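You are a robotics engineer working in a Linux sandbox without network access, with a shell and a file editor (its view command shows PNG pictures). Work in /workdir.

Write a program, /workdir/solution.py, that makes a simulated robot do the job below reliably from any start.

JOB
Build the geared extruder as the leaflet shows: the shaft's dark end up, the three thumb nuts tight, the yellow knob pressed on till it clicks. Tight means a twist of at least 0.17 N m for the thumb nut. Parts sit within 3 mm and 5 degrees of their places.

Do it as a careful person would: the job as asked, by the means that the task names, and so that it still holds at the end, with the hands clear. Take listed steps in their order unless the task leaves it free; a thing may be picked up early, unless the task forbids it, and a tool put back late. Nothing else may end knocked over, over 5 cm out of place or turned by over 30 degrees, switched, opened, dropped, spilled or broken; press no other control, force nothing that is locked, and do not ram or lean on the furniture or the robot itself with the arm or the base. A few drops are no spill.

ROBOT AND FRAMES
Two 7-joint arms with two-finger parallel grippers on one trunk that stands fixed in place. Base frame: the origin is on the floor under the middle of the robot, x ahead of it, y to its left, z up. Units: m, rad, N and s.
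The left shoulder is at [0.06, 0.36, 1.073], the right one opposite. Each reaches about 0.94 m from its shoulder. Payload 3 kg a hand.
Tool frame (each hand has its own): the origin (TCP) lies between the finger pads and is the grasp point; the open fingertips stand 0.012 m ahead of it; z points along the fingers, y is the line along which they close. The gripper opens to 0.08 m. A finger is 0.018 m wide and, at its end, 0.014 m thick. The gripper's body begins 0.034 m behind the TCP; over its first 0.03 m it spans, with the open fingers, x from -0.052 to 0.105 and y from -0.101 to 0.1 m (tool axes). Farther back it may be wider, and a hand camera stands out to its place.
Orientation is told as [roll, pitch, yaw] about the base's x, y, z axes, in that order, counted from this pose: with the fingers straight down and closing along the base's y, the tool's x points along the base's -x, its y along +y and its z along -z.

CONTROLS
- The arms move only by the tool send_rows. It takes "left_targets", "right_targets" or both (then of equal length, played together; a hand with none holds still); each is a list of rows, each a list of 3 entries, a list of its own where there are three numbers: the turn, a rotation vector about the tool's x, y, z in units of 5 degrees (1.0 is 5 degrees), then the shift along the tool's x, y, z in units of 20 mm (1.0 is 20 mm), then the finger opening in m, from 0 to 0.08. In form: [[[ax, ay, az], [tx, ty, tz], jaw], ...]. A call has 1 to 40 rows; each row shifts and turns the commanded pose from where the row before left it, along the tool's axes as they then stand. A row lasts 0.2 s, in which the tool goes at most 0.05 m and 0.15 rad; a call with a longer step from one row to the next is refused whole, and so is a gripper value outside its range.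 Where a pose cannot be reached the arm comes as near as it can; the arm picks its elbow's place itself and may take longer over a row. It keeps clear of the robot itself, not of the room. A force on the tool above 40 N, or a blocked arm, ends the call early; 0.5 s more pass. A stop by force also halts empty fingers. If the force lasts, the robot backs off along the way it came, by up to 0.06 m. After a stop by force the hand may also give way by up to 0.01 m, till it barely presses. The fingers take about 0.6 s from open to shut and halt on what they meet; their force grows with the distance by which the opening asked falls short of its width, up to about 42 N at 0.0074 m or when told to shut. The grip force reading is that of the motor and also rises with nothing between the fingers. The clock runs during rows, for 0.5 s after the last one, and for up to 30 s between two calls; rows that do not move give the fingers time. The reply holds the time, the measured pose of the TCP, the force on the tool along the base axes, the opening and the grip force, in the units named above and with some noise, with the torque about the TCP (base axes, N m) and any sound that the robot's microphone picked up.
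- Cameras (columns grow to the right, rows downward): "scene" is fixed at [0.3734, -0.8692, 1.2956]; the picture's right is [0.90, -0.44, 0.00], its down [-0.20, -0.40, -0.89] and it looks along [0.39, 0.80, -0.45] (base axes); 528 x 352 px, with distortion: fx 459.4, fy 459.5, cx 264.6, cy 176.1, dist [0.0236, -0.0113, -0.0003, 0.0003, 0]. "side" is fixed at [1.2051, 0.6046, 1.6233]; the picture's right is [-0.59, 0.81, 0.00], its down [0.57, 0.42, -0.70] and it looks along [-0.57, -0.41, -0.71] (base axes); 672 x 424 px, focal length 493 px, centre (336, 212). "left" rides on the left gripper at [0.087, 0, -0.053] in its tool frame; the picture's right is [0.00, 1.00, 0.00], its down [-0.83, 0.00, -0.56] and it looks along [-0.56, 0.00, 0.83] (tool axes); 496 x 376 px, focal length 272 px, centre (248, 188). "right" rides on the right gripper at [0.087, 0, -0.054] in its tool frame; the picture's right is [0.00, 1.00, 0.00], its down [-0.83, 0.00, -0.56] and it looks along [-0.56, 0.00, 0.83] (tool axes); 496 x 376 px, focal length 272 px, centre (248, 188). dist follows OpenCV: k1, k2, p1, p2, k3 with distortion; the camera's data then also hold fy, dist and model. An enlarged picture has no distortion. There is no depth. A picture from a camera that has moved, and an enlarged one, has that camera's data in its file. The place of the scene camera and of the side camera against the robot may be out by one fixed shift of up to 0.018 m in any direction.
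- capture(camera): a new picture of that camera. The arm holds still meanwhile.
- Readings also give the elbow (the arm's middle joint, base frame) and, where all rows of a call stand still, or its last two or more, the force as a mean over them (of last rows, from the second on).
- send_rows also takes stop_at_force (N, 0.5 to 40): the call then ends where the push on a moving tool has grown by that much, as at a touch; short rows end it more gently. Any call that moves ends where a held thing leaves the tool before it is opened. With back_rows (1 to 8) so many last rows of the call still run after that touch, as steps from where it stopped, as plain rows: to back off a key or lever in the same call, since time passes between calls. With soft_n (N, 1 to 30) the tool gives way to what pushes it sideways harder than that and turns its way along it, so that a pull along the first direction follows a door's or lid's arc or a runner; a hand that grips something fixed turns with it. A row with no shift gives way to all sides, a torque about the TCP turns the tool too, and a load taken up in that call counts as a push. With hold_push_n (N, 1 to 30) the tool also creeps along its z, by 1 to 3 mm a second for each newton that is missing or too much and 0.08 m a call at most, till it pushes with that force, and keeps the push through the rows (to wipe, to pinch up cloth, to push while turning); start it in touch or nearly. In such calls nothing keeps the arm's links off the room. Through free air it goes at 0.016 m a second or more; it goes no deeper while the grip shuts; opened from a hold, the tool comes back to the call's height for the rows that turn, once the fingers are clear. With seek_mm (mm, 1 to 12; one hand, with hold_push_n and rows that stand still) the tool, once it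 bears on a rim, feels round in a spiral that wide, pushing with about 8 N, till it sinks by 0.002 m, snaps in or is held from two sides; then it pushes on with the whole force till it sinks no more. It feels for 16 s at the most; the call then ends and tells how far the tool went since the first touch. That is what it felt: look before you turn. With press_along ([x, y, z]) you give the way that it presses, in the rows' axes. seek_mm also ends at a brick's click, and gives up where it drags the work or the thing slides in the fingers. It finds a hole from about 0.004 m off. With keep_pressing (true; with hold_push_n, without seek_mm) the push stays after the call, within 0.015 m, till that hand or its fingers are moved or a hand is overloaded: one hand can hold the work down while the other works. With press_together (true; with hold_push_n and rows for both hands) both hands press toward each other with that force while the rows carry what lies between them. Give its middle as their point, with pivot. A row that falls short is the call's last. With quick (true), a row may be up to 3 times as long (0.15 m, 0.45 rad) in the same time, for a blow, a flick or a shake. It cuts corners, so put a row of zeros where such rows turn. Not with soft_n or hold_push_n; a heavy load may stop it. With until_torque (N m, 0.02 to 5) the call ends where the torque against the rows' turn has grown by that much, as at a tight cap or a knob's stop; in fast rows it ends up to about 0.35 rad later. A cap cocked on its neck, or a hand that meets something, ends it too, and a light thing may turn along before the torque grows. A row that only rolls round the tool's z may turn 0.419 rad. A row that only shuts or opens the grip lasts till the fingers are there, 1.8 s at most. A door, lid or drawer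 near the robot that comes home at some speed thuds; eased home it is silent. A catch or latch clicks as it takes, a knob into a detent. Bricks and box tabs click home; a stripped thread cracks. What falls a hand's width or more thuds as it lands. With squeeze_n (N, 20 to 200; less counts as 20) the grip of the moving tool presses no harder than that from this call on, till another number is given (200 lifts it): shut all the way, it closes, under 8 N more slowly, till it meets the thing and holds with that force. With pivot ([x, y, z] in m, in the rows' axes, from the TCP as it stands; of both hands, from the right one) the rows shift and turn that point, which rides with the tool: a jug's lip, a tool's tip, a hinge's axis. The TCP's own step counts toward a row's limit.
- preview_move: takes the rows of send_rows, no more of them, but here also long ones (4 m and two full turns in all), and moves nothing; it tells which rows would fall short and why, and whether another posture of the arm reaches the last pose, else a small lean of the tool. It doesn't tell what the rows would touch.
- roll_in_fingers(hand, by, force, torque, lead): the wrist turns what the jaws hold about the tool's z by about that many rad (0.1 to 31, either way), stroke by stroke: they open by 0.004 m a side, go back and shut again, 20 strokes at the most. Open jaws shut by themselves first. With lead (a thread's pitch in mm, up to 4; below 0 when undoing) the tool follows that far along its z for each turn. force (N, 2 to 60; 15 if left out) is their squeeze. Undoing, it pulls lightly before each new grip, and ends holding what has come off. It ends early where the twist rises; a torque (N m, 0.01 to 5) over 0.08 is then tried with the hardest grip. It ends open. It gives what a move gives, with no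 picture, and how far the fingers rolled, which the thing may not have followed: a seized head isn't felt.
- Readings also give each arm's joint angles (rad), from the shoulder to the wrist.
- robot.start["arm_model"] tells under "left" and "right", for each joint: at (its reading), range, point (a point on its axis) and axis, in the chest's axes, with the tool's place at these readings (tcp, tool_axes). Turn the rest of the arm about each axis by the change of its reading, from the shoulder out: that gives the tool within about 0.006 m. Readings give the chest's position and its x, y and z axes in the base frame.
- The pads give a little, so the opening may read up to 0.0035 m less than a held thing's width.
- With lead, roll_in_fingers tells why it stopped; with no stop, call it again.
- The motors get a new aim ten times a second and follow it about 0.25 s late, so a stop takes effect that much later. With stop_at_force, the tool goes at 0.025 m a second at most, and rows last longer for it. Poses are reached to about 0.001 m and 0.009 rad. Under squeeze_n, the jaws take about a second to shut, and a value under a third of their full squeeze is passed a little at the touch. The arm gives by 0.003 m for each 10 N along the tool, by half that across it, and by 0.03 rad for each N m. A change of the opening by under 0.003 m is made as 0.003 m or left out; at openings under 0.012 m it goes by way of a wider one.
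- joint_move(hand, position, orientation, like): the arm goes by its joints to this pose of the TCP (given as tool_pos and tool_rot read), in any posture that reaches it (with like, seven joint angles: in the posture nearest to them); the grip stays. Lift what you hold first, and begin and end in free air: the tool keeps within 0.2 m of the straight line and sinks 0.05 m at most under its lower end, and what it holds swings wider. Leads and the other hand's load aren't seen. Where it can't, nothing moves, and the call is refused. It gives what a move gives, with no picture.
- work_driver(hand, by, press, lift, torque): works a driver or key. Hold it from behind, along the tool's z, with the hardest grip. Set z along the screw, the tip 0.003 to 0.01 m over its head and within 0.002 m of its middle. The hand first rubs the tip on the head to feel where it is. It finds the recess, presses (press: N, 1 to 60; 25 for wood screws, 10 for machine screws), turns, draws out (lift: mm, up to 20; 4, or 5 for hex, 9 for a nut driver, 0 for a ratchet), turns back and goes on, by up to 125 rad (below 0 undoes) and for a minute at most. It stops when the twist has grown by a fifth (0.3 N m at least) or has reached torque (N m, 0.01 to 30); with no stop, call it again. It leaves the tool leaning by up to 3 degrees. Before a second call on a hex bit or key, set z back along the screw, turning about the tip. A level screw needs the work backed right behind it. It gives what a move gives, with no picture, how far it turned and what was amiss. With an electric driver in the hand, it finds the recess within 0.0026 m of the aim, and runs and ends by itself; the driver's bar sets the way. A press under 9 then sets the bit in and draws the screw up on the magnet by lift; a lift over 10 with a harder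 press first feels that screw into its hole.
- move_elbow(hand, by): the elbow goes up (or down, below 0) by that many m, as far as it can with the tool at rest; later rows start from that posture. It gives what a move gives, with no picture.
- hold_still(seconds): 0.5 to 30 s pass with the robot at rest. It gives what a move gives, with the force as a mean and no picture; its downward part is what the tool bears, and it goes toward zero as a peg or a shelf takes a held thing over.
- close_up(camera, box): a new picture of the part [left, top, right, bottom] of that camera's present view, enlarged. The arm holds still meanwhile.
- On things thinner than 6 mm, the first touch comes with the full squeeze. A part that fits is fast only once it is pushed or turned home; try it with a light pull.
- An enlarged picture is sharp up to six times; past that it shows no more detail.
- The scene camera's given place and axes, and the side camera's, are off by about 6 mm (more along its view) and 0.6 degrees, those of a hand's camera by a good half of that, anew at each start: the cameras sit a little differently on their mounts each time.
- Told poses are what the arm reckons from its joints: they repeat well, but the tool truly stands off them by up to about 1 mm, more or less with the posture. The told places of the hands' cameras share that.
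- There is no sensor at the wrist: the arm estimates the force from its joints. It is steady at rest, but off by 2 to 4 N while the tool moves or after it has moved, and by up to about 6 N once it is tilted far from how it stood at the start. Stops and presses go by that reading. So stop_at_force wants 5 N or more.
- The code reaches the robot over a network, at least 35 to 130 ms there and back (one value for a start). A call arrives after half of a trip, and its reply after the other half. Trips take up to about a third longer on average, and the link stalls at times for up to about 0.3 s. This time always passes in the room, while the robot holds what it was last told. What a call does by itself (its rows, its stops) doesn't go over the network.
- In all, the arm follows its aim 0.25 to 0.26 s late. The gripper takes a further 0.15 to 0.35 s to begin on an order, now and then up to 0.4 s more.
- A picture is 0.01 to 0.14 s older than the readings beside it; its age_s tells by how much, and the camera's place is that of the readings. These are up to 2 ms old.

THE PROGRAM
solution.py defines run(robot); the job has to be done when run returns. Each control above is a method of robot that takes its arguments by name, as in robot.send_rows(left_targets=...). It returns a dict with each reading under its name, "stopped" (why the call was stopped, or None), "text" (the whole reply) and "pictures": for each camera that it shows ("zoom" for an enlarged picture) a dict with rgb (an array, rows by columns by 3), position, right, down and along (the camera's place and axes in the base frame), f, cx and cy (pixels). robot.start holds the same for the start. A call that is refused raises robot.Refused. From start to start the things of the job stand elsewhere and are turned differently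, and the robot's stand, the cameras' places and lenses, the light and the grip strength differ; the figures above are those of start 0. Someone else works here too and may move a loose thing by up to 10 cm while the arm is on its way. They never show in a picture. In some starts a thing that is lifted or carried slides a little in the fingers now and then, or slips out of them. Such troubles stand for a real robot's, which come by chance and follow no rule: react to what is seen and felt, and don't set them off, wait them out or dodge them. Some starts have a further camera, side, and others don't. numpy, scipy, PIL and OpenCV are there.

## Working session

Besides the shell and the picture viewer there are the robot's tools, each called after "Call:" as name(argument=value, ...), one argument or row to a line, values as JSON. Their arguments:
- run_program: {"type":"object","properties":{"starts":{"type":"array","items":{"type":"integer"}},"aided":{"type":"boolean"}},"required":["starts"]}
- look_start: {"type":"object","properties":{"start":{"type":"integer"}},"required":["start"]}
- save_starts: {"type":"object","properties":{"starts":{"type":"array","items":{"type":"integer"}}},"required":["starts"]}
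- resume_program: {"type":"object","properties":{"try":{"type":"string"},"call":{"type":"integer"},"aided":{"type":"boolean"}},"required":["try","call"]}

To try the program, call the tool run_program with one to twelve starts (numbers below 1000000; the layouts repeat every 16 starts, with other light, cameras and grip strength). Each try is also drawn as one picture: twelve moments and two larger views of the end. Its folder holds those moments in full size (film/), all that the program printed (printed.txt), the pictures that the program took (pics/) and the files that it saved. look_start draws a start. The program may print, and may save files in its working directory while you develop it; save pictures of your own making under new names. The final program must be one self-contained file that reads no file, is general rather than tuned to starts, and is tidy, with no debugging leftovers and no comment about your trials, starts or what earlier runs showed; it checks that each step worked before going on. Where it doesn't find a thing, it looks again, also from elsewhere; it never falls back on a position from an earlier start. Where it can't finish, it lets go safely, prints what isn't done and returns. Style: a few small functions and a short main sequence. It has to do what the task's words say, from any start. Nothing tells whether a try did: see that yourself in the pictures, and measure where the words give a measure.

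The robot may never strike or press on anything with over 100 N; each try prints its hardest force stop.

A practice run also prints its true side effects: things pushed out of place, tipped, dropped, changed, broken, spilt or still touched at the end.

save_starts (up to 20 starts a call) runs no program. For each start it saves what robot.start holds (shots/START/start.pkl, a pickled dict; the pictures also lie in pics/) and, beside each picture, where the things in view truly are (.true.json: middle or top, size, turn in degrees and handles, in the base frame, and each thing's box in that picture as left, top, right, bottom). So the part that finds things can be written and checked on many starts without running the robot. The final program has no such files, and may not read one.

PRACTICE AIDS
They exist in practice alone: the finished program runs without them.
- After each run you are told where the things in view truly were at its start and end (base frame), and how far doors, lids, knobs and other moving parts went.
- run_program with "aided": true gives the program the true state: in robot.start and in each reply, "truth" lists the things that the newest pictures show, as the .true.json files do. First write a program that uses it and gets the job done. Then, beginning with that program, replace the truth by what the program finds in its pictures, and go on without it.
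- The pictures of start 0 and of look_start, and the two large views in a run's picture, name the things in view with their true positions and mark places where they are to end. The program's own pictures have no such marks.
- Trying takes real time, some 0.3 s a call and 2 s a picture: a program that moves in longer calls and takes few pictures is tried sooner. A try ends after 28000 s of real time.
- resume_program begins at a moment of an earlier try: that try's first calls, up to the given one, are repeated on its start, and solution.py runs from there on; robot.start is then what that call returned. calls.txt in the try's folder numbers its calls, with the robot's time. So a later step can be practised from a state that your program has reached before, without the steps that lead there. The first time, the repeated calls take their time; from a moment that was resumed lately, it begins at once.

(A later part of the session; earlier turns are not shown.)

```bash
cd /workdir/dev; wc -l *.py; cat geo.py arm.py
```

```text
   154 arm.py
   125 bench.py
    44 campaign1.py
    35 campaign2.py
   110 dbg.py
   270 geo.py
    85 kit.py
    66 lib.py
    23 m_base.py
    35 m_fing.py
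    32 m_he.py
    50 m_parts.py
    25 meas.py
    12 ortho.py
   109 plan.py
   126 sight.py
    12 t_dbg.py
    25 t_insp.py
    25 t_loc.py
     9 t_log.py
    14 t_one.py
    36 t_plan.py
    26 t_pose.py
    18 t_scan.py
    16 t_spots.py
    10 t_surv.py
    11 t_table.py
    14 truthy.py
   396 work.py
  1913 total
from collections import namedtuple
from functools import cache
from itertools import product

import cv2
import numpy as np
from numpy.linalg import inv, norm
from scipy.spatial.transform import Rotation

MM = 1e-3
X, Y, Z = np.eye(3)


def unit(v):
    return v / (norm(v, axis=-1, keepdims=True) + 1e-12)


def pose(at=(0, 0, 0), turn=(0, 0, 0)):
    T = np.eye(4)
    turn = np.asarray(turn, float)
    T[:3, :3] = turn if turn.ndim == 2 else Rotation.from_rotvec(turn).as_matrix()
    T[:3, 3] = at
    return T


def apply(T, points):
    return points @ T[:3, :3].T + T[:3, 3]


def turn_of(T):
    return Rotation.from_matrix(T[:3, :3]).as_rotvec()


def nudged(T, step):
    return pose(T[:3, 3] + step[:3], Rotation.from_rotvec(step[3:]).as_matrix() @ T[:3, :3])


def gap_between(A, B):
    return np.r_[B[:3, 3] - A[:3, 3], turn_of(B @ inv(A))]


def ring(n=32, radii=(1,), phases=None):
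    phases = np.arange(len(radii)) / len(radii) if phases is None else np.array(phases)
    a = 2 * np.pi * (np.arange(n)[:, None] + phases).ravel() / n
    return np.tile(radii, n)[:, None] * np.c_[np.cos(a), np.sin(a)]


def hull(*discs):
    points = np.vstack([ring(24) * r + (x, y) for x, y, r in discs]).astype(np.float32)
    return cv2.convexHull(points)[:, 0].astype(float)


FACETS = np.vstack([np.c_[ring(24), np.zeros(24)], Z, -Z])


def lathe(profile, outline=ring(), at=(0, 0, 0), turn=(0, 0, 0), solid=True):
    T = pose(np.array(at) * MM, turn)
    local = np.array([np.c_[outline * r, np.full(len(outline), z)] for r, z in profile]) * MM
    V = apply(T, local)
    W = np.roll(V, -1, 1)
    N = unit(np.cross(W[:-1] - V[1:], W[1:] - V[:-1]))
    edges = np.vstack([np.concatenate(e, -1).reshape(-1, 12) for e in (
        (V[1:-1], W[1:-1], N[:-1], N[1:]), (V[:-1], V[1:], np.roll(N, 1, 1), N))])
    normals = FACETS @ T[:3, :3].T
    planes = np.c_[normals, -(V.reshape(-1, 3) @ normals.T).max(0)]
    return edges[np.sum(edges[:, 6:9] * edges[:, 9:], 1) < 0.9999], planes if solid else None


def tube(r, z0, z1, bore=0, edge=0, lead=0, **place):
    mouth = [(0, z0)] if not bore else [(bore, (z0 + z1) / 2), (bore, z0 + lead), (bore + lead, z0)]
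    half = mouth + [(r - edge, z0), (r, z0 + edge)]
    return lathe(list(dict.fromkeys(half + [(a, z0 + z1 - z) for a, z in half[::-1]][:-1])) + [(half[0][0], z0 + z1 - half[0][1])], **place)


def slab(outline, z0, z1, **place):
    middle = outline.mean(0)
    at = np.array(place.pop("at", (0, 0, 0))) + pose(turn=place.get("turn", (0, 0, 0)))[:3, :2] @ middle
    return lathe([(0, z0), (1, z0), (1, z1), (0, z1)], outline - middle, at, **place)


def box(x0, x1, y0, y1, z0, z1, **place):
    return slab(np.array([(x0, y0), (x1, y0), (x1, y1), (x0, y1)], float), z0, z1, **place)


def mark(r, z, side=1, **place):
    return lathe([(r + .01, z), (r, z), (r, z - .01 * side)][::side], solid=False, **place)


def depth_in(planes, points):
    return -(planes[..., :3] @ points.T + planes[..., 3:]).max(1)


def cloud_of(pieces, pitch=5 * MM):
    points = []
    for edges, planes in pieces:
        if planes is not None:
            low, high = edges[:, :3].min(0), edges[:, :3].max(0)
            count = int(norm(edges[:, 3:6] - edges[:, :3], axis=1).max() / (pitch / 3)) + 2
            top = np.mgrid[low[0]:high[0]:pitch, low[1]:high[1]:pitch, high[2] - 1e-5:high[2]:1].reshape(3, -1).T
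            points += [np.linspace(edges[:, :3], edges[:, 3:6], count).reshape(-1, 3), top[depth_in(planes[None], top)[0] > 0]]
    points = np.vstack(points)
    points = points[np.argsort(-points[:, 2] - norm(points[:, :2], axis=1) / 2)]
    return points[np.unique(np.floor(points / (pitch / 2)), axis=0, return_index=True)[1]]


def shape_of(*pieces, spacing=1.0):
    rows = []
    for edges, own in pieces:
        a, b = edges[:, :3], edges[:, 3:6]
        length = norm(b - a, axis=1)
        count = np.ceil(length / (spacing * MM)).astype(int)
        k = np.repeat(np.arange(len(a)), count)
        share = (np.arange(len(k)) - (np.cumsum(count) - count)[k] + .5) / count[k]
        p, n1, n2 = a[k] + (b - a)[k] * share[:, None], edges[k, 6:9], edges[k, 9:]
        keep = np.ones(len(k), bool)
        others = np.array([q for _, q in pieces if q is not None and q is not own])
        if own is not None and len(others):
            u, v, w = ((depth_in(others, p + .2 * MM * unit(d)) > 0).any(0) for d in (n1 - n2, n2 - n1, n1 + n2))
            keep = np.where(np.sum(n1 * n2, 1) > .8, ~w, (w == (u | v)) & ~(u & v))
        rows.append(np.c_[p, unit(b - a)[k], n1, n2, length[k] / count[k] / MM][keep])
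    return Shape(np.vstack(rows), np.array([p for _, p in pieces if p is not None]))


def joined(members):
    rows = [np.c_[apply(T, s.points), s.tangents @ T[:3, :3].T, s.n1 @ T[:3, :3].T, s.n2 @ T[:3, :3].T, s.weights] for s, T in members]
    return Shape(np.vstack(rows), np.vstack([s.planes @ inv(T) for s, T in members]))


class Shape:
    def __init__(self, rows, planes):
        self.planes = planes
        self.points, self.tangents, self.n1, self.n2 = np.split(rows[:, :12], 4, 1)
        self.weights = rows[:, 12]
        self.sharp = np.sum(self.n1 * self.n2, 1) < .8
        self.middle = (self.points.min(0) + self.points.max(0)) / 2
        self.radius = norm(self.points - self.middle, axis=1).max()

    def hides(self, points, eye, grow):
        start = (self.planes[..., :3] @ points.T + self.planes[..., 3:] - grow).astype(np.float32)
        end = (self.planes[..., :3] @ eye + self.planes[..., 3] - grow).astype(np.float32)[..., None]
        t = start / (start - end + 1e-12)
        enter = np.where(start > 0, np.where(end > 0, 2, t), 0).max(1)
        leave = np.where(end > 0, t, 1).min(1)
        return (enter < leave).any(0)

    def seen_from(self, eye):
        ray = eye - self.points
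        f1, f2 = np.sum(ray * self.n1, 1) > 0, np.sum(ray * self.n2, 1) > 0
        k = np.flatnonzero((f1 != f2) | (self.sharp & f1))
        return k[~self.hides(self.points[k], eye, -.9 * MM)]


def distinct(pixels):
    pixels = np.rint(pixels).astype(np.int32)
    _, first, back = np.unique(pixels @ (1, 2 ** 20), return_index=True, return_inverse=True)
    return pixels[first], back


class View:
    def __init__(self, picture, T):
        self.rgb, self.T, self.f = picture["rgb"], T, picture["f"]
        self.centre = np.array([picture["cx"], picture["cy"]]) - .5
        self.log = cv2.GaussianBlur(np.log(self.rgb.astype(np.float32) + 20), (0, 0), .8)
        self.blockers, self.grains = [], {}

    def project(self, points):
        q = apply(inv(self.T), points)
        return self.centre + self.f * q[..., :2] / np.maximum(q[..., 2:], MM)

    def holds(self, uv, margin=3):
        return np.all((uv >= margin) & (uv < np.array(self.rgb.shape[1::-1]) - 1 - margin), -1)

    def outline(self, shape, T, others=()):
        eye = self.T[:3, 3]
        k = shape.seen_from(apply(inv(T), eye))
        k = k[self.holds(self.project(apply(T, shape.points[k])))]
        for other, S in [*self.blockers, *others]:
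            k = k[~other.hides(apply(inv(S) @ T, shape.points[k]), apply(inv(S), eye), .4 * MM)]
        points = apply(T, shape.points[k])
        uv = self.project(points)
        along = self.project(points + MM * shape.tangents[k] @ T[:3, :3].T) - uv
        return k, uv, unit(along), shape.weights[k] * norm(along, axis=1) * norm(points - eye, axis=1) / (self.f * MM)

    def colours(self, shape, T):
        eye, middle = self.T[:3, 3], apply(T, shape.middle)
        behind = middle + shape.radius * (unit(middle - eye) + grid((1, 1, 0), .08) @ self.T[:3, :3].T)
        uv = self.project(behind)
        u, v = np.rint(uv[shape.hides(apply(inv(T), behind), apply(inv(T), eye), -.7 * MM) & self.holds(uv)]).astype(int).T
        return self.log[v, u]

    def grain(self, shrink):
        if shrink not in self.grains:
            small = cv2.blur(self.log, (shrink | 1, shrink | 1))[::shrink, ::shrink]
            small = cv2.GaussianBlur(small, (0, 0), .7)
            slope = (cv2.Sobel(small, -1, 1, 0) + 1j * cv2.Sobel(small, -1, 0, 1)) / 8
            self.grains[shrink] = np.pad((slope ** 2).sum(2) / ((abs(slope) ** 2).sum(2) + .04 ** 2), 1).astype(np.complex64)
        return self.grains[shrink]

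    def match(self, shape, T, shifts, blur, others=()):
        _, uv, along, weight = self.outline(shape, T, others)
        middle = apply(T, shape.middle)
        shrink = max(1, round(blur * self.f / norm(middle - self.T[:3, 3])))
        grain = self.grain(shrink)
        cells, cell = distinct(uv / shrink)
        moves, move = distinct((self.project(middle + shifts) - self.project(middle)) / shrink)
        template = np.zeros(len(cells), np.complex64)
        np.add.at(template, cell, weight * (along @ (1, -1j)) ** 2)
        column, row = ((moves[:, k, None] + cells[:, k] + 1).clip(0, grain.shape[1 - k] - 1) for k in range(2))
        return -(grain.take(row * grain.shape[1] + column) @ template).real[move], weight.sum()

    def edges_across(self, uv, along, reach):
        across = np.c_[-along[:, 1], along[:, 0]]
        s = np.arange(-reach - 2, reach + 3)
        line = uv[:, None] + s[:, None] * across[:, None]
        grids = [(line + t * along[:, None]).astype(np.float32) for t in (-2, 0, 2)]
        strip = sum(cv2.remap(self.log, g, None, cv2.INTER_LINEAR, borderMode=cv2.BORDER_REPLICATE) for g in grids) / 3
        g = norm(strip[:, 2:] - strip[:, :-2], axis=2)
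        left, mid, right = g[:, :-2], g[:, 1:-1], g[:, 2:]
        peak = (mid > left) & (mid >= right)
        offset = s[2:-2] + np.where(peak, .5 * (right - left) / (2 * mid - left - right + 1e-9), 0)
        return across, offset, peak * mid ** 2 / (mid ** 2 + .12 ** 2) * (mid > .04)


def normal_terms(view, shape, T, blur, others=()):
    k, uv, along, weight = view.outline(shape, T, others)
    if len(k) < 5:
        return np.zeros((0, 6)), np.zeros(0), np.zeros(0), 0, 0
    points = apply(T, shape.points[k])
    q = apply(inv(view.T), points)
    scale = view.f / q[:, 2]
    sigma = max(1., blur * np.median(scale))
    across, offset, strength = view.edges_across(uv, along, int(2.5 * sigma + 1))
    share = strength * np.exp(-.5 * (offset / sigma) ** 2)
    mass = share.sum(1)
    miss = (share * offset).sum(1) / (mass + 1e-9) / scale
    normal = np.c_[across, -np.sum(across * q[:, :2], 1) / q[:, 2]] @ view.T[:3, :3].T
    J = np.c_[normal, np.cross(points - T[:3, 3], normal)]
    w = weight * mass / (mass + .3) / (sigma / scale + .3 * MM) ** 2
    return J, miss, w, np.sum(weight * share.max(1)), weight.sum()


def fit(views, shape, T, spread=(.005, .2), blurs=(2, 2, 1, 1, 1, .5, .5, .5, .25, .25, .25, .12, .12, .12), others=()):
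    first = T
    prior = np.diag(np.repeat(spread, 6 // len(spread)) ** -2.)
    for blur in blurs:
        A, b = prior.copy(), prior @ gap_between(T, first)
        found = total = 0
        for view in views:
            J, miss, w, hit, length = normal_terms(view, shape, T, blur * MM, others)
            A, b = A + J.T @ (J * w[:, None]), b + J.T @ (w * miss)
            found, total = found + hit, total + length
        T = nudged(T, np.linalg.solve(A, b))
    return T, found / (total + 1e-9)


def grid(reach, step):
    axes = [np.arange(-int(r / step), int(r / step) + 1) * step for r in reach]
    return np.stack(np.meshgrid(*axes), -1).reshape(-1, 3)


def ranked(views, shape, guesses, reach, blur, others=()):
    shifts, found = grid(reach, blur), []
    for T in guesses:
        hits, length = map(sum, zip(*(view.match(shape, T, shifts, blur, others) for view in views)))
        found.append((hits.max() / np.sqrt(length + 10), pose(shifts[hits.argmax()]) @ T))
    return sorted(found, key=lambda item: -item[0])


def tilts(T, angles, count=8, about=np.zeros(3)):
    return [T] + [T @ pose(about, np.r_[axis, 0] * np.radians(a)) @ pose(-about) for a in angles for axis in ring(count)]
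from geo import *
from dbg import note  #D

UPPER_ARM, FOREARM, FOREARM_BEND, WRIST_OFFSET, WRIST_HEIGHT = .3266, .3928, .2116, .088, .207
FINGERS_DOWN = np.diag([-1., 1., -1., 1.])
FINGERTIP = 12.4 * MM
STILL = [[0, 0, 0], [0, 0, 0]]
FINGER = [(9, 14.2, -6.5, 12.4), (9.5, 17.5, -12, -6.5), (10, 21.5, -18, -12), (11, 27, -34, -18)]
BODY = [(-17.5, 17.5, -102, 102, -55, -33.8), (-30, 30, -102, 102, -110, -55), (-52, -28, -18, 18, -85, -44.5),
        (0, 70, -17, 17, -110, -60), (70, 112, -22, 22, -90, -50), (-55, 55, -55, 55, -260, -105)]


def dot(a, b):
    return np.sum(a * b, -1, keepdims=True)


def camera_pose(picture):
    axes = np.c_[picture["right"], picture["down"], picture["along"]]
    return pose(picture["position"], Rotation.from_matrix(axes).as_matrix())


def hand_boxes(jaw):
    w = jaw / 2 / MM
    finger = [(-x, x, w, w + y, z0, z1) for x, y, z0, z1 in FINGER]
    return np.array(finger + BODY).reshape(-1, 3, 2) * MM


def hand_corners(jaw):
    corners = np.array([c for spans in hand_boxes(jaw) for c in product(*spans)])
    return np.vstack([corners, corners * (1, -1, 1)])


def hand_clearance(tools, jaw, points, enough=.01):
    lowest = (tools[:, 2, :3] @ hand_corners(jaw).T + tools[:, 2, 3:]).min()
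    points = points[points[:, 2] > lowest - enough].astype(np.float32)
    back = inv(tools).astype(np.float32)
    x, y, z = (back[:, k, :3] @ points.T + back[:, k, 3:] for k in range(3))
    y, gap = abs(y), np.full(len(tools), enough)
    for (x0, x1), (y0, y1), (z0, z1) in hand_boxes(jaw).tolist():
        outside = np.maximum(np.maximum(abs(x - (x0 + x1) / 2) - (x1 - x0) / 2, abs(y - (y0 + y1) / 2) - (y1 - y0) / 2),
                             abs(z - (z0 + z1) / 2) - (z1 - z0) / 2)
        gap = np.minimum(gap, outside.min(1, initial=enough))
    return gap


class Arm:
    def __init__(self, robot, name):
        self.robot, self.name, self.reading = robot, name, robot.start
        self.side = 1 if name == "left" else -1
        self.shoulder = np.add(robot.start["chest position"], robot.start["arm_model"][name]["point"][0])
        self.jaw = float(min(.08, self.width))
        self.lens = robot.start["pictures"][name]
        self.mount = inv(self.tool) @ camera_pose(self.lens)
        self.trim, self.aim = np.eye(4), self.tool

    @property
    def tool(self):
        turn = Rotation.from_euler("xyz", self.reading[self.name + "_tool_rot"]).as_matrix()
        return pose(self.reading[self.name + "_tool_pos"], turn) @ FINGERS_DOWN

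    @property
    def width(self):
        return self.reading[self.name + "_width"]

    def call(self, control, **args):
        reply = getattr(self.robot, control)(**args)
        if self.name + "_tool_pos" in reply:
            self.reading = reply
        return reply

    def wrist(self, at, axis):
        centre = at - WRIST_HEIGHT * axis
        forearm = centre - self.shoulder
        for _ in range(4):
            back = unit(dot(forearm, axis) * axis - forearm)
            span = centre + WRIST_OFFSET * back - self.shoulder
            d = norm(span, axis=-1, keepdims=True)
            dip = np.arccos(np.clip((d * d + FOREARM ** 2 - UPPER_ARM ** 2) / (2 * d * FOREARM), -1, 1)) + FOREARM_BEND
            forearm = np.cos(dip) * span / d + np.sin(dip) * unit(dot(span / d, Z) * span / d - Z)
        return back, d[..., 0], np.arctan2(-dot(forearm, back), dot(forearm, axis))[..., 0]

    def posture(self, T):
        back, stretch, bend = self.wrist(T[..., :3, 3], T[..., :3, 2])
        spin = self.side * np.arctan2(dot(back, T[..., :3, 1]), dot(back, T[..., :3, 0]))[..., 0]
        return stretch, bend, (spin + 3.93) % (2 * np.pi) - 3.93

    def strain(self, T):
        stretch, bend, spin = self.posture(T)
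        over = np.array([(stretch - .68) / .027, (.55 - bend) / .27, (abs(spin + .785) - 2.1) / .4]).clip(0)
        return np.where(over.max(0) < 1, (over ** 2).sum(0), np.inf)

    def posed(self, at, axis, spin):
        axis = unit(axis)
        back = self.wrist(np.asarray(at, float), axis)[0]
        return pose(at, np.c_[back, np.cross(axis, back), axis]) @ pose(turn=-self.side * spin * Z)

    def path(self, A, B, step):
        spins = self.posture(np.array([A, B]))[2]
        gap = gap_between(A, B)
        count = max(norm(gap[:3]) / step, np.hypot(spins[1] - spins[0], norm(B[:3, 2] - A[:3, 2])) / min(.4, 5 * step))
        shares = np.linspace(0, 1, int(count) + 2)[1:]
        if norm(gap[3:]) < .5:
            return [nudged(A, s * gap) for s in shares]
        return [self.posed(A[:3, 3] + s * (B - A)[:3, 3], A[:3, 2] + s * (B - A)[:3, 2], spins[0] + s * (spins[1] - spins[0])) for s in shares]

    def rows(self, poses, stretch=1):
        rows = []
        for T in poses:
            step = gap_between(self.aim, T)
            count = int(max(norm(step[:3]) / .048, norm(step[3:]) / .145) / stretch) + 1
            for _ in range(count):
                shift, turn = step.reshape(2, 3) @ self.aim[:3, :3] / count
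                rows.append([(turn / np.radians(5)).tolist(), (shift / .02).tolist(), self.jaw])
                self.aim = nudged(self.aim, step / count)
        return rows

    def send(self, rows, steer=True, **options):
        for k in range(0, len(rows), 40):
            stopped = self.call("send_rows", **{self.name + "_targets": rows[k:k + 40]}, **options)["stopped"]
            if stopped:
                break
        error = gap_between(self.aim, self.tool)
        astray = "hold_push_n" in options or norm(error[:3]) > .002 or norm(error[3:]) > .02
        self.aim = nudged(self.aim, error * (1 if stopped or astray and steer else .4 * steer * any(row[:2] != STILL for row in rows)))
        return stopped

    def move(self, *goals, step=.04, **options):
        ends = [self.aim, *goals]
        return self.send(self.rows([T for A, B in zip(ends, goals) for T in self.path(A, B, step)]), **options)

    def press(self, force, poses=None):
        down = (-self.aim[2, :3]).tolist()
        return self.send(self.rows(poses or [self.aim] * 3), hold_push_n=force, press_along=down)

    def shove(self, force, depth=.045):
        way = -Z - .15 * unit((self.aim[:3, 3] - self.shoulder) * (1, 1, 0))
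        poses = [pose(way * d) @ self.aim for d in np.arange(2 * MM, depth, 2 * MM)]
        return self.send(self.rows(poses), stop_at_force=force)

    def wait(self, rows=2, **options):
        return self.send([STILL + [self.jaw]] * rows, **options)

    def grip(self, jaw, **options):
        self.jaw = float(np.clip(jaw, 0, .08))
        return self.wait(1, **options)

    def picture(self, points):
        height, width = self.lens["rgb"].shape[:2]
        size = np.array([width, height])
        uv = View(self.lens, self.tool @ self.mount @ self.trim).project(points)
        half = size / 2 * np.clip((np.ptp(uv, axis=0) / size).max(), 1 / 6, 1)
        middle = np.clip((uv.min(0) + uv.max(0)) / 2, half, size - half)
        box = [int(round(v)) for v in (*(middle - half), *(middle + half))]
        return self.call("close_up", camera=self.name, box=box)["pictures"]["zoom"]
```

```bash
cd /workdir/dev; cat kit.py
```

```text
from geo import *

POSTS = [(24, 28), (24, -28), (-62, 0)]
POST_TOP, SHAFT_TOP, BOARD_TOP, TABLE_TOP = 52.7, 56, -49, -58
Grip = namedtuple("Grip", "x y bottom top width heading")


def rotations(count):
    return np.array([pose(turn=2 * np.pi * k / count * Z) for k in range(count)])


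class Kind:
    def __init__(self, name, tint, *pieces, grips=(), count=1, spins=48, reversible=False):
        self.name, self.tint, self.count = name, np.array(tint), count
        self.shape, self.grips = shape_of(*pieces), [Grip(*grip) for grip in grips]
        self.spins, self.reversible = rotations(spins), reversible
        self.phases = rotations(4 * spins)[:4 if 1 < spins < 48 else 1]
        self.height = self.shape.points[:, 2].max()
        self.cloud = cloud_of(pieces)
        if len(self.phases) > 1:
            rim = pieces[0][0][:, :3] / MM
            pieces = tube(norm(rim[:, :2], axis=1).mean(), rim[:, 2].min(), rim[:, 2].max()), *pieces[1:]
        self.rough = shape_of(*pieces, spacing=2)
        leans = np.radians(range(0, 91 if reversible else 181 if spins > 1 else 360, 15))
        self.attitudes = np.vstack([rotations(max(1, round(24 * np.sin(a))) if spins > 1 else 24) @ self.resting(pose(turn=a * Y)) for a in leans])
        foot = norm(self.cloud[self.cloud[:, 2] < .3 * MM, :2], axis=1).max() if spins > 1 else 0
        self.tipping = np.arctan(foot / (.6 * self.height))

    def resting(self, T):
        return pose(-np.r_[apply(T, self.shape.middle)[:2], apply(T, self.cloud)[:, 2].min()]) @ T

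    def likeness(self, colours):
        tint = colours @ np.array([[1, 0, 0], [-1, 1, 1], [0, -1, 0]], np.float32)
        return np.exp(-.5 * np.sum(((tint - self.tint) / (.13, .13 + .15 * self.tint[1], .4)) ** 2, -1))


def lobed(n, r, depth):
    return ring(n, r - depth * np.sin(np.pi * np.arange(0, 48, n) / 48) ** 2)


def toothed(n, tip, root):
    return ring(n, (root, tip, tip, root), (-.32, -.1, .1, .32))


def stud(r, z0, z1, edge, at):
    return lathe([(0, z0), (r, z0), (r, z1 - edge), (r - edge, z1), (0, z1)], ring(16), at=(*at, 0))


def cover_arm(x, y):
    return slab(hull((3, 0, 9), (np.hypot(x, y), 0, 9)), 0, 9, turn=np.arctan2(y, x) * Z), mark(3.3, 9, at=(x, y, 0))


def idler_end(side):
    outlet = dict(at=(-16, 0, 22.6), turn=-side * np.pi / 2 * X)
    return (tube(6.95, 0, 36.6, 3.3, lead=.8, at=(0, 28 * side, 0)), box(-20.9, -3, 28 * side - 4.9, 28 * side + 4.9, 17, 27.6),
            slab(ring(6, phases=[.5]) * 4.2, 32.9, 37.1, **outlet), tube(2.75, 37.1, 39.9, **outlet))


BASE = Kind("base", (-.62, 0, 4.9), slab(hull(*[(x, y, 10) for x, y in POSTS], (-57, 22, 0), (-57, -22, 0)), -9, 0), mark(11.2, 0),
            *[stud(2.8, 0, POST_TOP, 1, at) for at in POSTS], tube(5.1, 0, 1, at=(-35, 0, 0)), stud(2.5, 1, 21, .8, (-35, 0)), spins=1)
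BEARING = Kind("bearing", (.35, .11, 4.5), tube(11, 0, 7, 4.1, lead=.6), mark(6, 7), mark(9.3, 7), mark(6, 0, -1), mark(9.3, 0, -1),
               grips=[(0, 0, 0, 7, 22, 0)], count=3, reversible=True)
SHAFT = Kind("shaft", (.1, .16, 4.3), tube(3.9, 0, 62, edge=.9), mark(3.92, 54), grips=[(0, 0, 30, 62, 7.8, 0)])
GEAR = Kind("large gear", (.58, .56, 4.6), slab(toothed(35, 27.4, 24.5), 0, 8.2), tube(9.8, 8.2, 16, 4.1, lead=.8),
            grips=[(0, 0, 8.2, 16, 19.6, 0), (0, 0, 0, 8.2, 54.6, 0)], spins=35)
PINION = Kind("pinion", (.19, .88, 4.6), slab(toothed(11, 9.7, 6.9), 0, 8.2), tube(7, 8.2, 18, 2.7, lead=.7), grips=[(0, 0, 8.2, 18, 14, a) for a in (0, 11, 22)], spins=11)
ROLLER = Kind("brass roller", (.24, .7, 4.4), tube(7, 0, 11, 4.15, lead=.9), grips=[(0, 0, 0, 11, 14, 0)], reversible=True)
SLEEVE = Kind("nylon sleeve", (.08, .12, 4.8), tube(7, 0, 8, 4.1, lead=.9), grips=[(0, 0, 0, 8, 14, 0)], reversible=True)
SPACER = Kind("long spacer", (.09, .17, 4.6), tube(7, 0, 36.6, 3.3, lead=.8), grips=[(0, 0, 0, 36.6, 14, 0)], reversible=True)
IDLER = Kind("idler bridge", (.55, .5, 4.55), box(-6.9, 6, -23, 23, 12, 16.6), tube(6, 16.6, 18.4, at=(-4.3, 0, 0)), stud(3.9, 18.4, 27.9, 1, (-4.3, 0)),
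             *idler_end(1), *idler_end(-1), spins=1,
             grips=[(0, 0, 0, 36.6, 69.9, a) for a in (0, 180)] + [(0, y, 0, 36.6, 13.9, a) for y in (28, -28) for a in range(0, 360, 30)])
COVER = Kind("cover", (-.62, 0, 4.95), tube(17, 0, 9), mark(11.2, 9), *[piece for at in POSTS for piece in cover_arm(*at)], spins=1,
             grips=[(*unit(np.array(at)) * 31, 0, 9, 18, np.degrees(np.arctan2(at[1], at[0])) + a) for at in POSTS for a in (0, 180)])
NUT = Kind("thumb nut", (.05, .08, 3.95), slab(lobed(12, 12, 1), 4.9, 13.9), tube(6.9, 0, 4.9), mark(4.6, 13.9), grips=[(0, 0, 4.9, 13.9, 23.4, 15)], count=3, spins=12)
KNOB = Kind("knob", (.18, .92, 4.95), slab(lobed(8, 13.55, 1.95), 8, 17), tube(8, 0, 8), grips=[(0, 0, 8, 17, 25.2, 22.5)], spins=8)
KINDS = [COVER, GEAR, IDLER, KNOB, BEARING, NUT, PINION, ROLLER, SLEEVE, SHAFT, SPACER]

HOLDERS = [(-140, -50, 7, 6), (-200, -50, 7, 6), (-260, -50, 7, 6), (-320, -50, 10, 16), (-310, 60, 6, 6), (-310, 5, 6, 6), (-225, 25, 12, 6),
           (-145, 15, 6, 6), (110, 18, 3, 8), (110, -38, 3, 8), (175, -50, 3, 8)]
BOARD = box(-362, 338, -106, 124, TABLE_TOP, BOARD_TOP)
JIG = [BOARD, box(-57, -13, -22, 22, BOARD_TOP, -9), box(171, 180, 26, 54, BOARD_TOP, BOARD_TOP + 10), box(243, 253, 5, 75, BOARD_TOP, BOARD_TOP + 10),
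       *[tube(r, BOARD_TOP, BOARD_TOP + h, at=(x, y, 0)) for x, y, r, h in HOLDERS],
       *[tube(3, BOARD_TOP, BOARD_TOP + 12, at=(x, y, 0)) for x, y, _, _ in HOLDERS], *[tube(6, BOARD_TOP, -9, at=(*at, 0)) for at in POSTS[:2]]]
JIG_CLOUD, FIXTURES = cloud_of(JIG), [shape_of(piece, spacing=50) for piece in JIG[1:]]
```

```bash
cd /workdir/dev; cat plan.py
```

```text
from arm import *
from kit import *

GAP = 1.8 * MM
PITCHES = np.radians([0, 180] + [sign * a for a in (4, 8, 12, 16, 22, 29, 36, 44, 52, *range(62, 175, 11)) for sign in (1, -1)])
DEPTHS = (1.5, 2.7, 3.4, 4.2, 5.3, 7, 8.3, 9.5, 11, 13, 15, 18, 25)
FLIP = pose(turn=np.pi * X)
Grasp = namedtuple("Grasp", "cost tool width")
Plan = namedtuple("Plan", "cost arm grasp start goal")


def raised(T, height):
    return pose(height * Z) @ T


def turned(T, angle, about):
    return pose(about, angle * Z) @ pose(-about) @ T


def tilt_of(T):
    return np.arccos(np.clip(T[..., 2, 2], -1, 1))


def crowding(gap):
    return np.where(gap > .7 * MM, (2 * MM / np.maximum(gap, .1 * MM)) ** 2, np.inf)


def grip_top(grip):
    return pose(np.array([grip.x, grip.y, grip.top]) * MM, np.radians(grip.heading) * Z)


@cache
def grasps_of(kind, grip, pitch):
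    top, lean = grip_top(grip), pose(turn=pitch * Y) @ FINGERS_DOWN @ pose(-FINGERTIP * Z)
    shifts = product(np.arange(-7.5, 8, 2.5), [0], 9 * abs(np.sin(pitch)) - np.array(DEPTHS))
    tools = top @ np.array([pose(np.array(shift) * MM) for shift in shifts]) @ lean
    line = apply(top, -np.arange(.125, grip.top - grip.bottom, .25)[:, None] * Z * MM)
    found = []
    for tool, gap in zip(tools, hand_clearance(tools, grip.width * MM + 2 * GAP, kind.cloud)):
        across, _, along = apply(inv(tool), line).T / MM
        held = (abs(across) < 8.5) & (along > -5) & (along < 12.4)
        if held.sum() >= 11 and along[held].min() < 10:
            cover = (18 / held.sum()) ** 2 + (2 / (12.4 - along[held].min())) ** 2 + (across[held].mean() / 7) ** 2
            lever = norm(apply(inv(tool), kind.shape.middle)[:2]) / .02
            found.append(Grasp(float(cover + crowding(gap) / 2 + lever), tool, grip.width * MM))
    return sorted(found, key=lambda grasp: grasp.cost)


def alike(kind, T):
    poses = T @ kind.spins
    return np.vstack([poses, poses @ pose(kind.height * Z) @ FLIP]) if kind.reversible else poses


class Room:
    def __init__(self, board, things, near):
        points = np.vstack([apply(board, JIG_CLOUD), *[apply(t.T, t.kind.cloud) for t in things]])
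        distance = norm(points[:, :2] - near[:2], axis=1)
        self.board, self.points = board, points[(distance < .06) | (distance < .2) & (np.arange(len(points)) % 3 == 0)]

    def clearance(self, tools, jaw, enough=.008):
        local = inv(self.board) @ tools
        x, y, z = (local[:, :3, :3] @ hand_corners(jaw).T + local[:, :3, 3:]).transpose(1, 0, 2)
        height = z - TABLE_TOP * MM
        leaflet = np.where(height < .32, .16 + .4 * height - y, 1)
        return np.minimum(hand_clearance(tools, jaw, self.points, enough), np.min([height, leaflet, .65 - abs(x)], (0, 2)))

    def cheapest(self, tools, jaw, costs, limit):
        order = np.argsort(costs)
        best, choice = limit, None
        for k in np.array_split(order, len(order) // 12 + 1):
            k = k[costs[k] < best]
            total = costs[k] + crowding(self.clearance(tools[k], jaw)) if len(k) else []
            for j in np.argsort(total):
                way_out = np.array([raised(tools[k[j]], h) for h in (.005, .012, .025, .04, .06)])
                if total[j] < best and self.clearance(way_out, jaw).min() > .7 * MM:
                    best, choice = total[j], k[j]
        return best, choice


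def effort(arm, tools, lean=.6, twist=0):
    costs = ((np.pi - tilt_of(tools)) / lean) ** 2 + (tools[:, 2, 1] / .15) ** 2
    fair = (tools[:, 2, 2] < -.45) & (abs(tools[:, 2, 1]) < .45)
    if fair.any():
        others = [raised(tools[fair], .06)] + [tools[fair].copy()] * (twist != 0)
        others[-1][:, :3, :3] = pose(turn=twist * Z)[:3, :3] @ others[-1][:, :3, :3]
        costs[fair] += arm.strain(np.array([tools[fair], *others])).max(0)
    return np.where(fair, costs, np.inf)


def best_plan(arms, kind, starts, here, goals, goal_costs, there, twist=0, limit=40):
    ways = []
    for grip, pitch, arm in product(kind.grips, PITCHES, arms):
        tool = grip_top(grip) @ pose(turn=pitch * Y) @ FINGERS_DOWN
        picks = effort(arm, starts @ tool, .75)
        if picks.min() < limit:
            places = goal_costs + effort(arm, goals @ tool, .55, twist)
            ways.append((picks.min() + places.min(), arm, grip, pitch, picks, places))
    best = Plan(limit, None, None, None, None)
    for least, arm, grip, pitch, picks, places in sorted(ways, key=lambda way: way[0]):
        for grasp in grasps_of(kind, grip, pitch) if least < best.cost else ():
            jaw, spare = grasp.width + 2 * GAP, best.cost - grasp.cost
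            if least >= spare:
                break
            pick_cost, start = here.cheapest(starts @ grasp.tool, jaw, picks, spare - places.min())
            if start is not None:
                place_cost, goal = there.cheapest(goals @ grasp.tool, jaw, places, spare - pick_cost)
                if goal is not None:
                    best = Plan(grasp.cost + pick_cost + place_cost, arm, grasp, starts[start], goals[goal])
    return best if best.arm else None
```

```bash
cd /workdir/dev; cat bench.py
```

```text
from plan import *
from scipy.optimize import least_squares
from dbg import trace  #D

CUBE = np.array(list(product((-1, 1), repeat=3)))
COARSE = (4, 4, 3, 3, 2, 2, 1, 1, 1, .5, .5, .5, .25, .25, .25, .12, .12)
FINE = COARSE[5:]
LEANS = np.array([pose(turn=a * Z) @ pose(turn=p * Y) @ FINGERS_DOWN for a, p in product(np.radians(range(0, 360, 15)), np.radians(range(-20, 56, 5)))])
Hold = namedtuple("Hold", "arm thing offset width")


class Trouble(Exception):
    pass


class Thing:
    def __init__(self, kind, T):
        self.kind, self.T, self.seated = kind, T, False

    @property
    def middle(self):
        return apply(self.T, self.kind.shape.middle)

    def extent(self, margin):
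        return (apply(self.T, self.kind.cloud[::7])[:, None] + margin * CUBE).reshape(-1, 3)


@cache
def fingers(jaw):
    return shape_of(*[box(*(spans * [[1], [side], [1]] / MM).ravel()) for spans in hand_boxes(jaw)[:len(FINGER) + 1] for side in (1, -1)], spacing=50)


def lookouts(arm, target, distance):
    tools = LEANS.copy()
    cameras = tools @ arm.mount
    tools[:, :3, 3] = target - distance * cameras[:, :3, 2] - cameras[:, :3, 3]
    return tools[arm.strain(tools) < np.inf]


class Bench:
    def __init__(self, robot):
        self.arms = [Arm(robot, "left"), Arm(robot, "right")]
        self.base, self.heading, self.hold, self.things, self.decoys = None, None, None, [], []

    @property
    def board(self):
        return self.base.T if self.heading is None else pose(self.base.T[:3, 3], self.heading)

    def missing(self, kind):
        return kind.count - sum(t.kind is kind for t in self.things)

    def room(self, near, without=None):
        return Room(self.board, [t for t in [self.base, *self.things] if t is not without], near)

    def neighbours(self, thing):
        shapes = [(t.kind.shape, t.T) for t in [self.base, *self.things] if t is not thing] + [(shape, self.board) for shape in FIXTURES]
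        return [(shape, T) for shape, T in shapes if norm(apply(T, shape.middle) - thing.middle) < 1.5 * shape.radius + thing.kind.shape.radius]

    def move_base(self, T):
        for thing in self.things:
            if thing.seated:
                thing.T = T @ inv(self.base.T) @ thing.T
        self.base.T = T

    def travel(self, arm, goal):
        for other in self.arms:
            if other is not arm:
                self.park(other)
        self.travel_alone(arm, goal)

    def park(self, arm):
        if abs(arm.tool[1, 3]) < .4 or arm.tool[0, 3] > .6:
            self.travel_alone(arm, arm.posed([.5, .45 * arm.side, 1.02], -Z, arm.posture(arm.tool)[2]))

    def travel_alone(self, arm, goal):
        points = hand_corners(arm.jaw)
        if self.hold and self.hold.arm is arm:
            points = np.vstack([points, apply(self.hold.offset, self.hold.thing.kind.cloud)])
        floor = self.base.T[2, 3] + .09 if self.base else .9
        way = [raised(T, max(0, floor - apply(T, points)[:, 2].min())) for T in [arm.aim, *arm.path(arm.aim, goal, .06)]]
        rise, drop = (arm.path(A, B, .04) if norm(A - B) > .005 else [] for A, B in ((arm.aim, way[0]), (way[-1], goal)))
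        stopped = arm.send(arm.rows(rise + way + way[-1:] * bool(drop) + drop + [goal] * 3, 3), quick=True)
        if stopped:
            raise Trouble(stopped)

    def view(self, arm, points):
        picture = arm.picture(points)
        view = View(picture, camera_pose(picture) @ arm.trim)
        view.tool = camera_pose(picture) @ inv(arm.mount)
        view.blockers = [(fingers(arm.width), view.tool)]
        return view

    def measure(self, thing, views, spread, blurs=FINE, reach=(0, 0, 0), guesses=None):
        others = self.neighbours(thing) if thing is not self.base else ()
        guesses = [T @ phase for T in guesses or [thing.T] for phase in thing.kind.phases]
        starts = ranked(views, thing.kind.shape, guesses, reach, .6 * MM, others)[:3]
        T, score = max((fit(views, thing.kind.shape, T, spread, blurs, others) for _, T in starts), key=lambda found: found[1])
        trace(thing, views, T, score, others)  #D
        return T, score

    def calibrate(self, arm):
        tools = lookouts(arm, self.base.middle, .2)
        tools = tools[(self.room(self.base.middle).clearance(tools, .08, .03) > .025) & ((tools @ arm.mount)[:, 2, 2] < -.7)]
        chosen = [tools[np.argmin(arm.posture(tools)[2])]]
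        while len(chosen) < 5:
            apart = np.min([norm((tools - T)[:, :3, 0], axis=1) + 2 * norm((tools - T)[:, :3, 2], axis=1) for T in chosen], 0)
            chosen.append(tools[np.argmax(apart - .2 * arm.strain(tools))])
        chosen.sort(key=lambda T: arm.posture(T)[2], reverse=bool(arm.posture(arm.tool)[2] > -.8))
        sights = []
        for tool in chosen:
            self.travel(arm, tool)
            view = self.view(arm, self.base.extent(.006))
            T, score = self.measure(self.base, [view], (.006, .03), COARSE)
            if score > .5:
                sights.append((view.T, inv(view.T) @ T))

        def misses(x):
            seen = [camera @ pose(x[:3], x[3:6]) @ base for camera, base in sights]
            mean = nudged(self.base.T, x[6:])
            return np.concatenate([np.r_[(T - mean)[:3, 3] / .0005, turn_of(T @ inv(mean)) / .002] for T in seen] + [x[:3] / .003, x[3:6] / .006])

        x = least_squares(misses, np.zeros(12), x_scale=MM, loss="soft_l1").x
        print('  calibration', arm.name, x[:3] / MM, np.degrees(x[3:6]), 'base', x[6:9] / MM, np.degrees(x[9:]), 'rms', misses(x)[:-6].reshape(-1, 6).std(0) * np.repeat([.5, .115], 3))  #D
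        arm.trim = arm.trim @ pose(x[:3], x[3:6])
        self.move_base(nudged(self.base.T, x[6:]))
```

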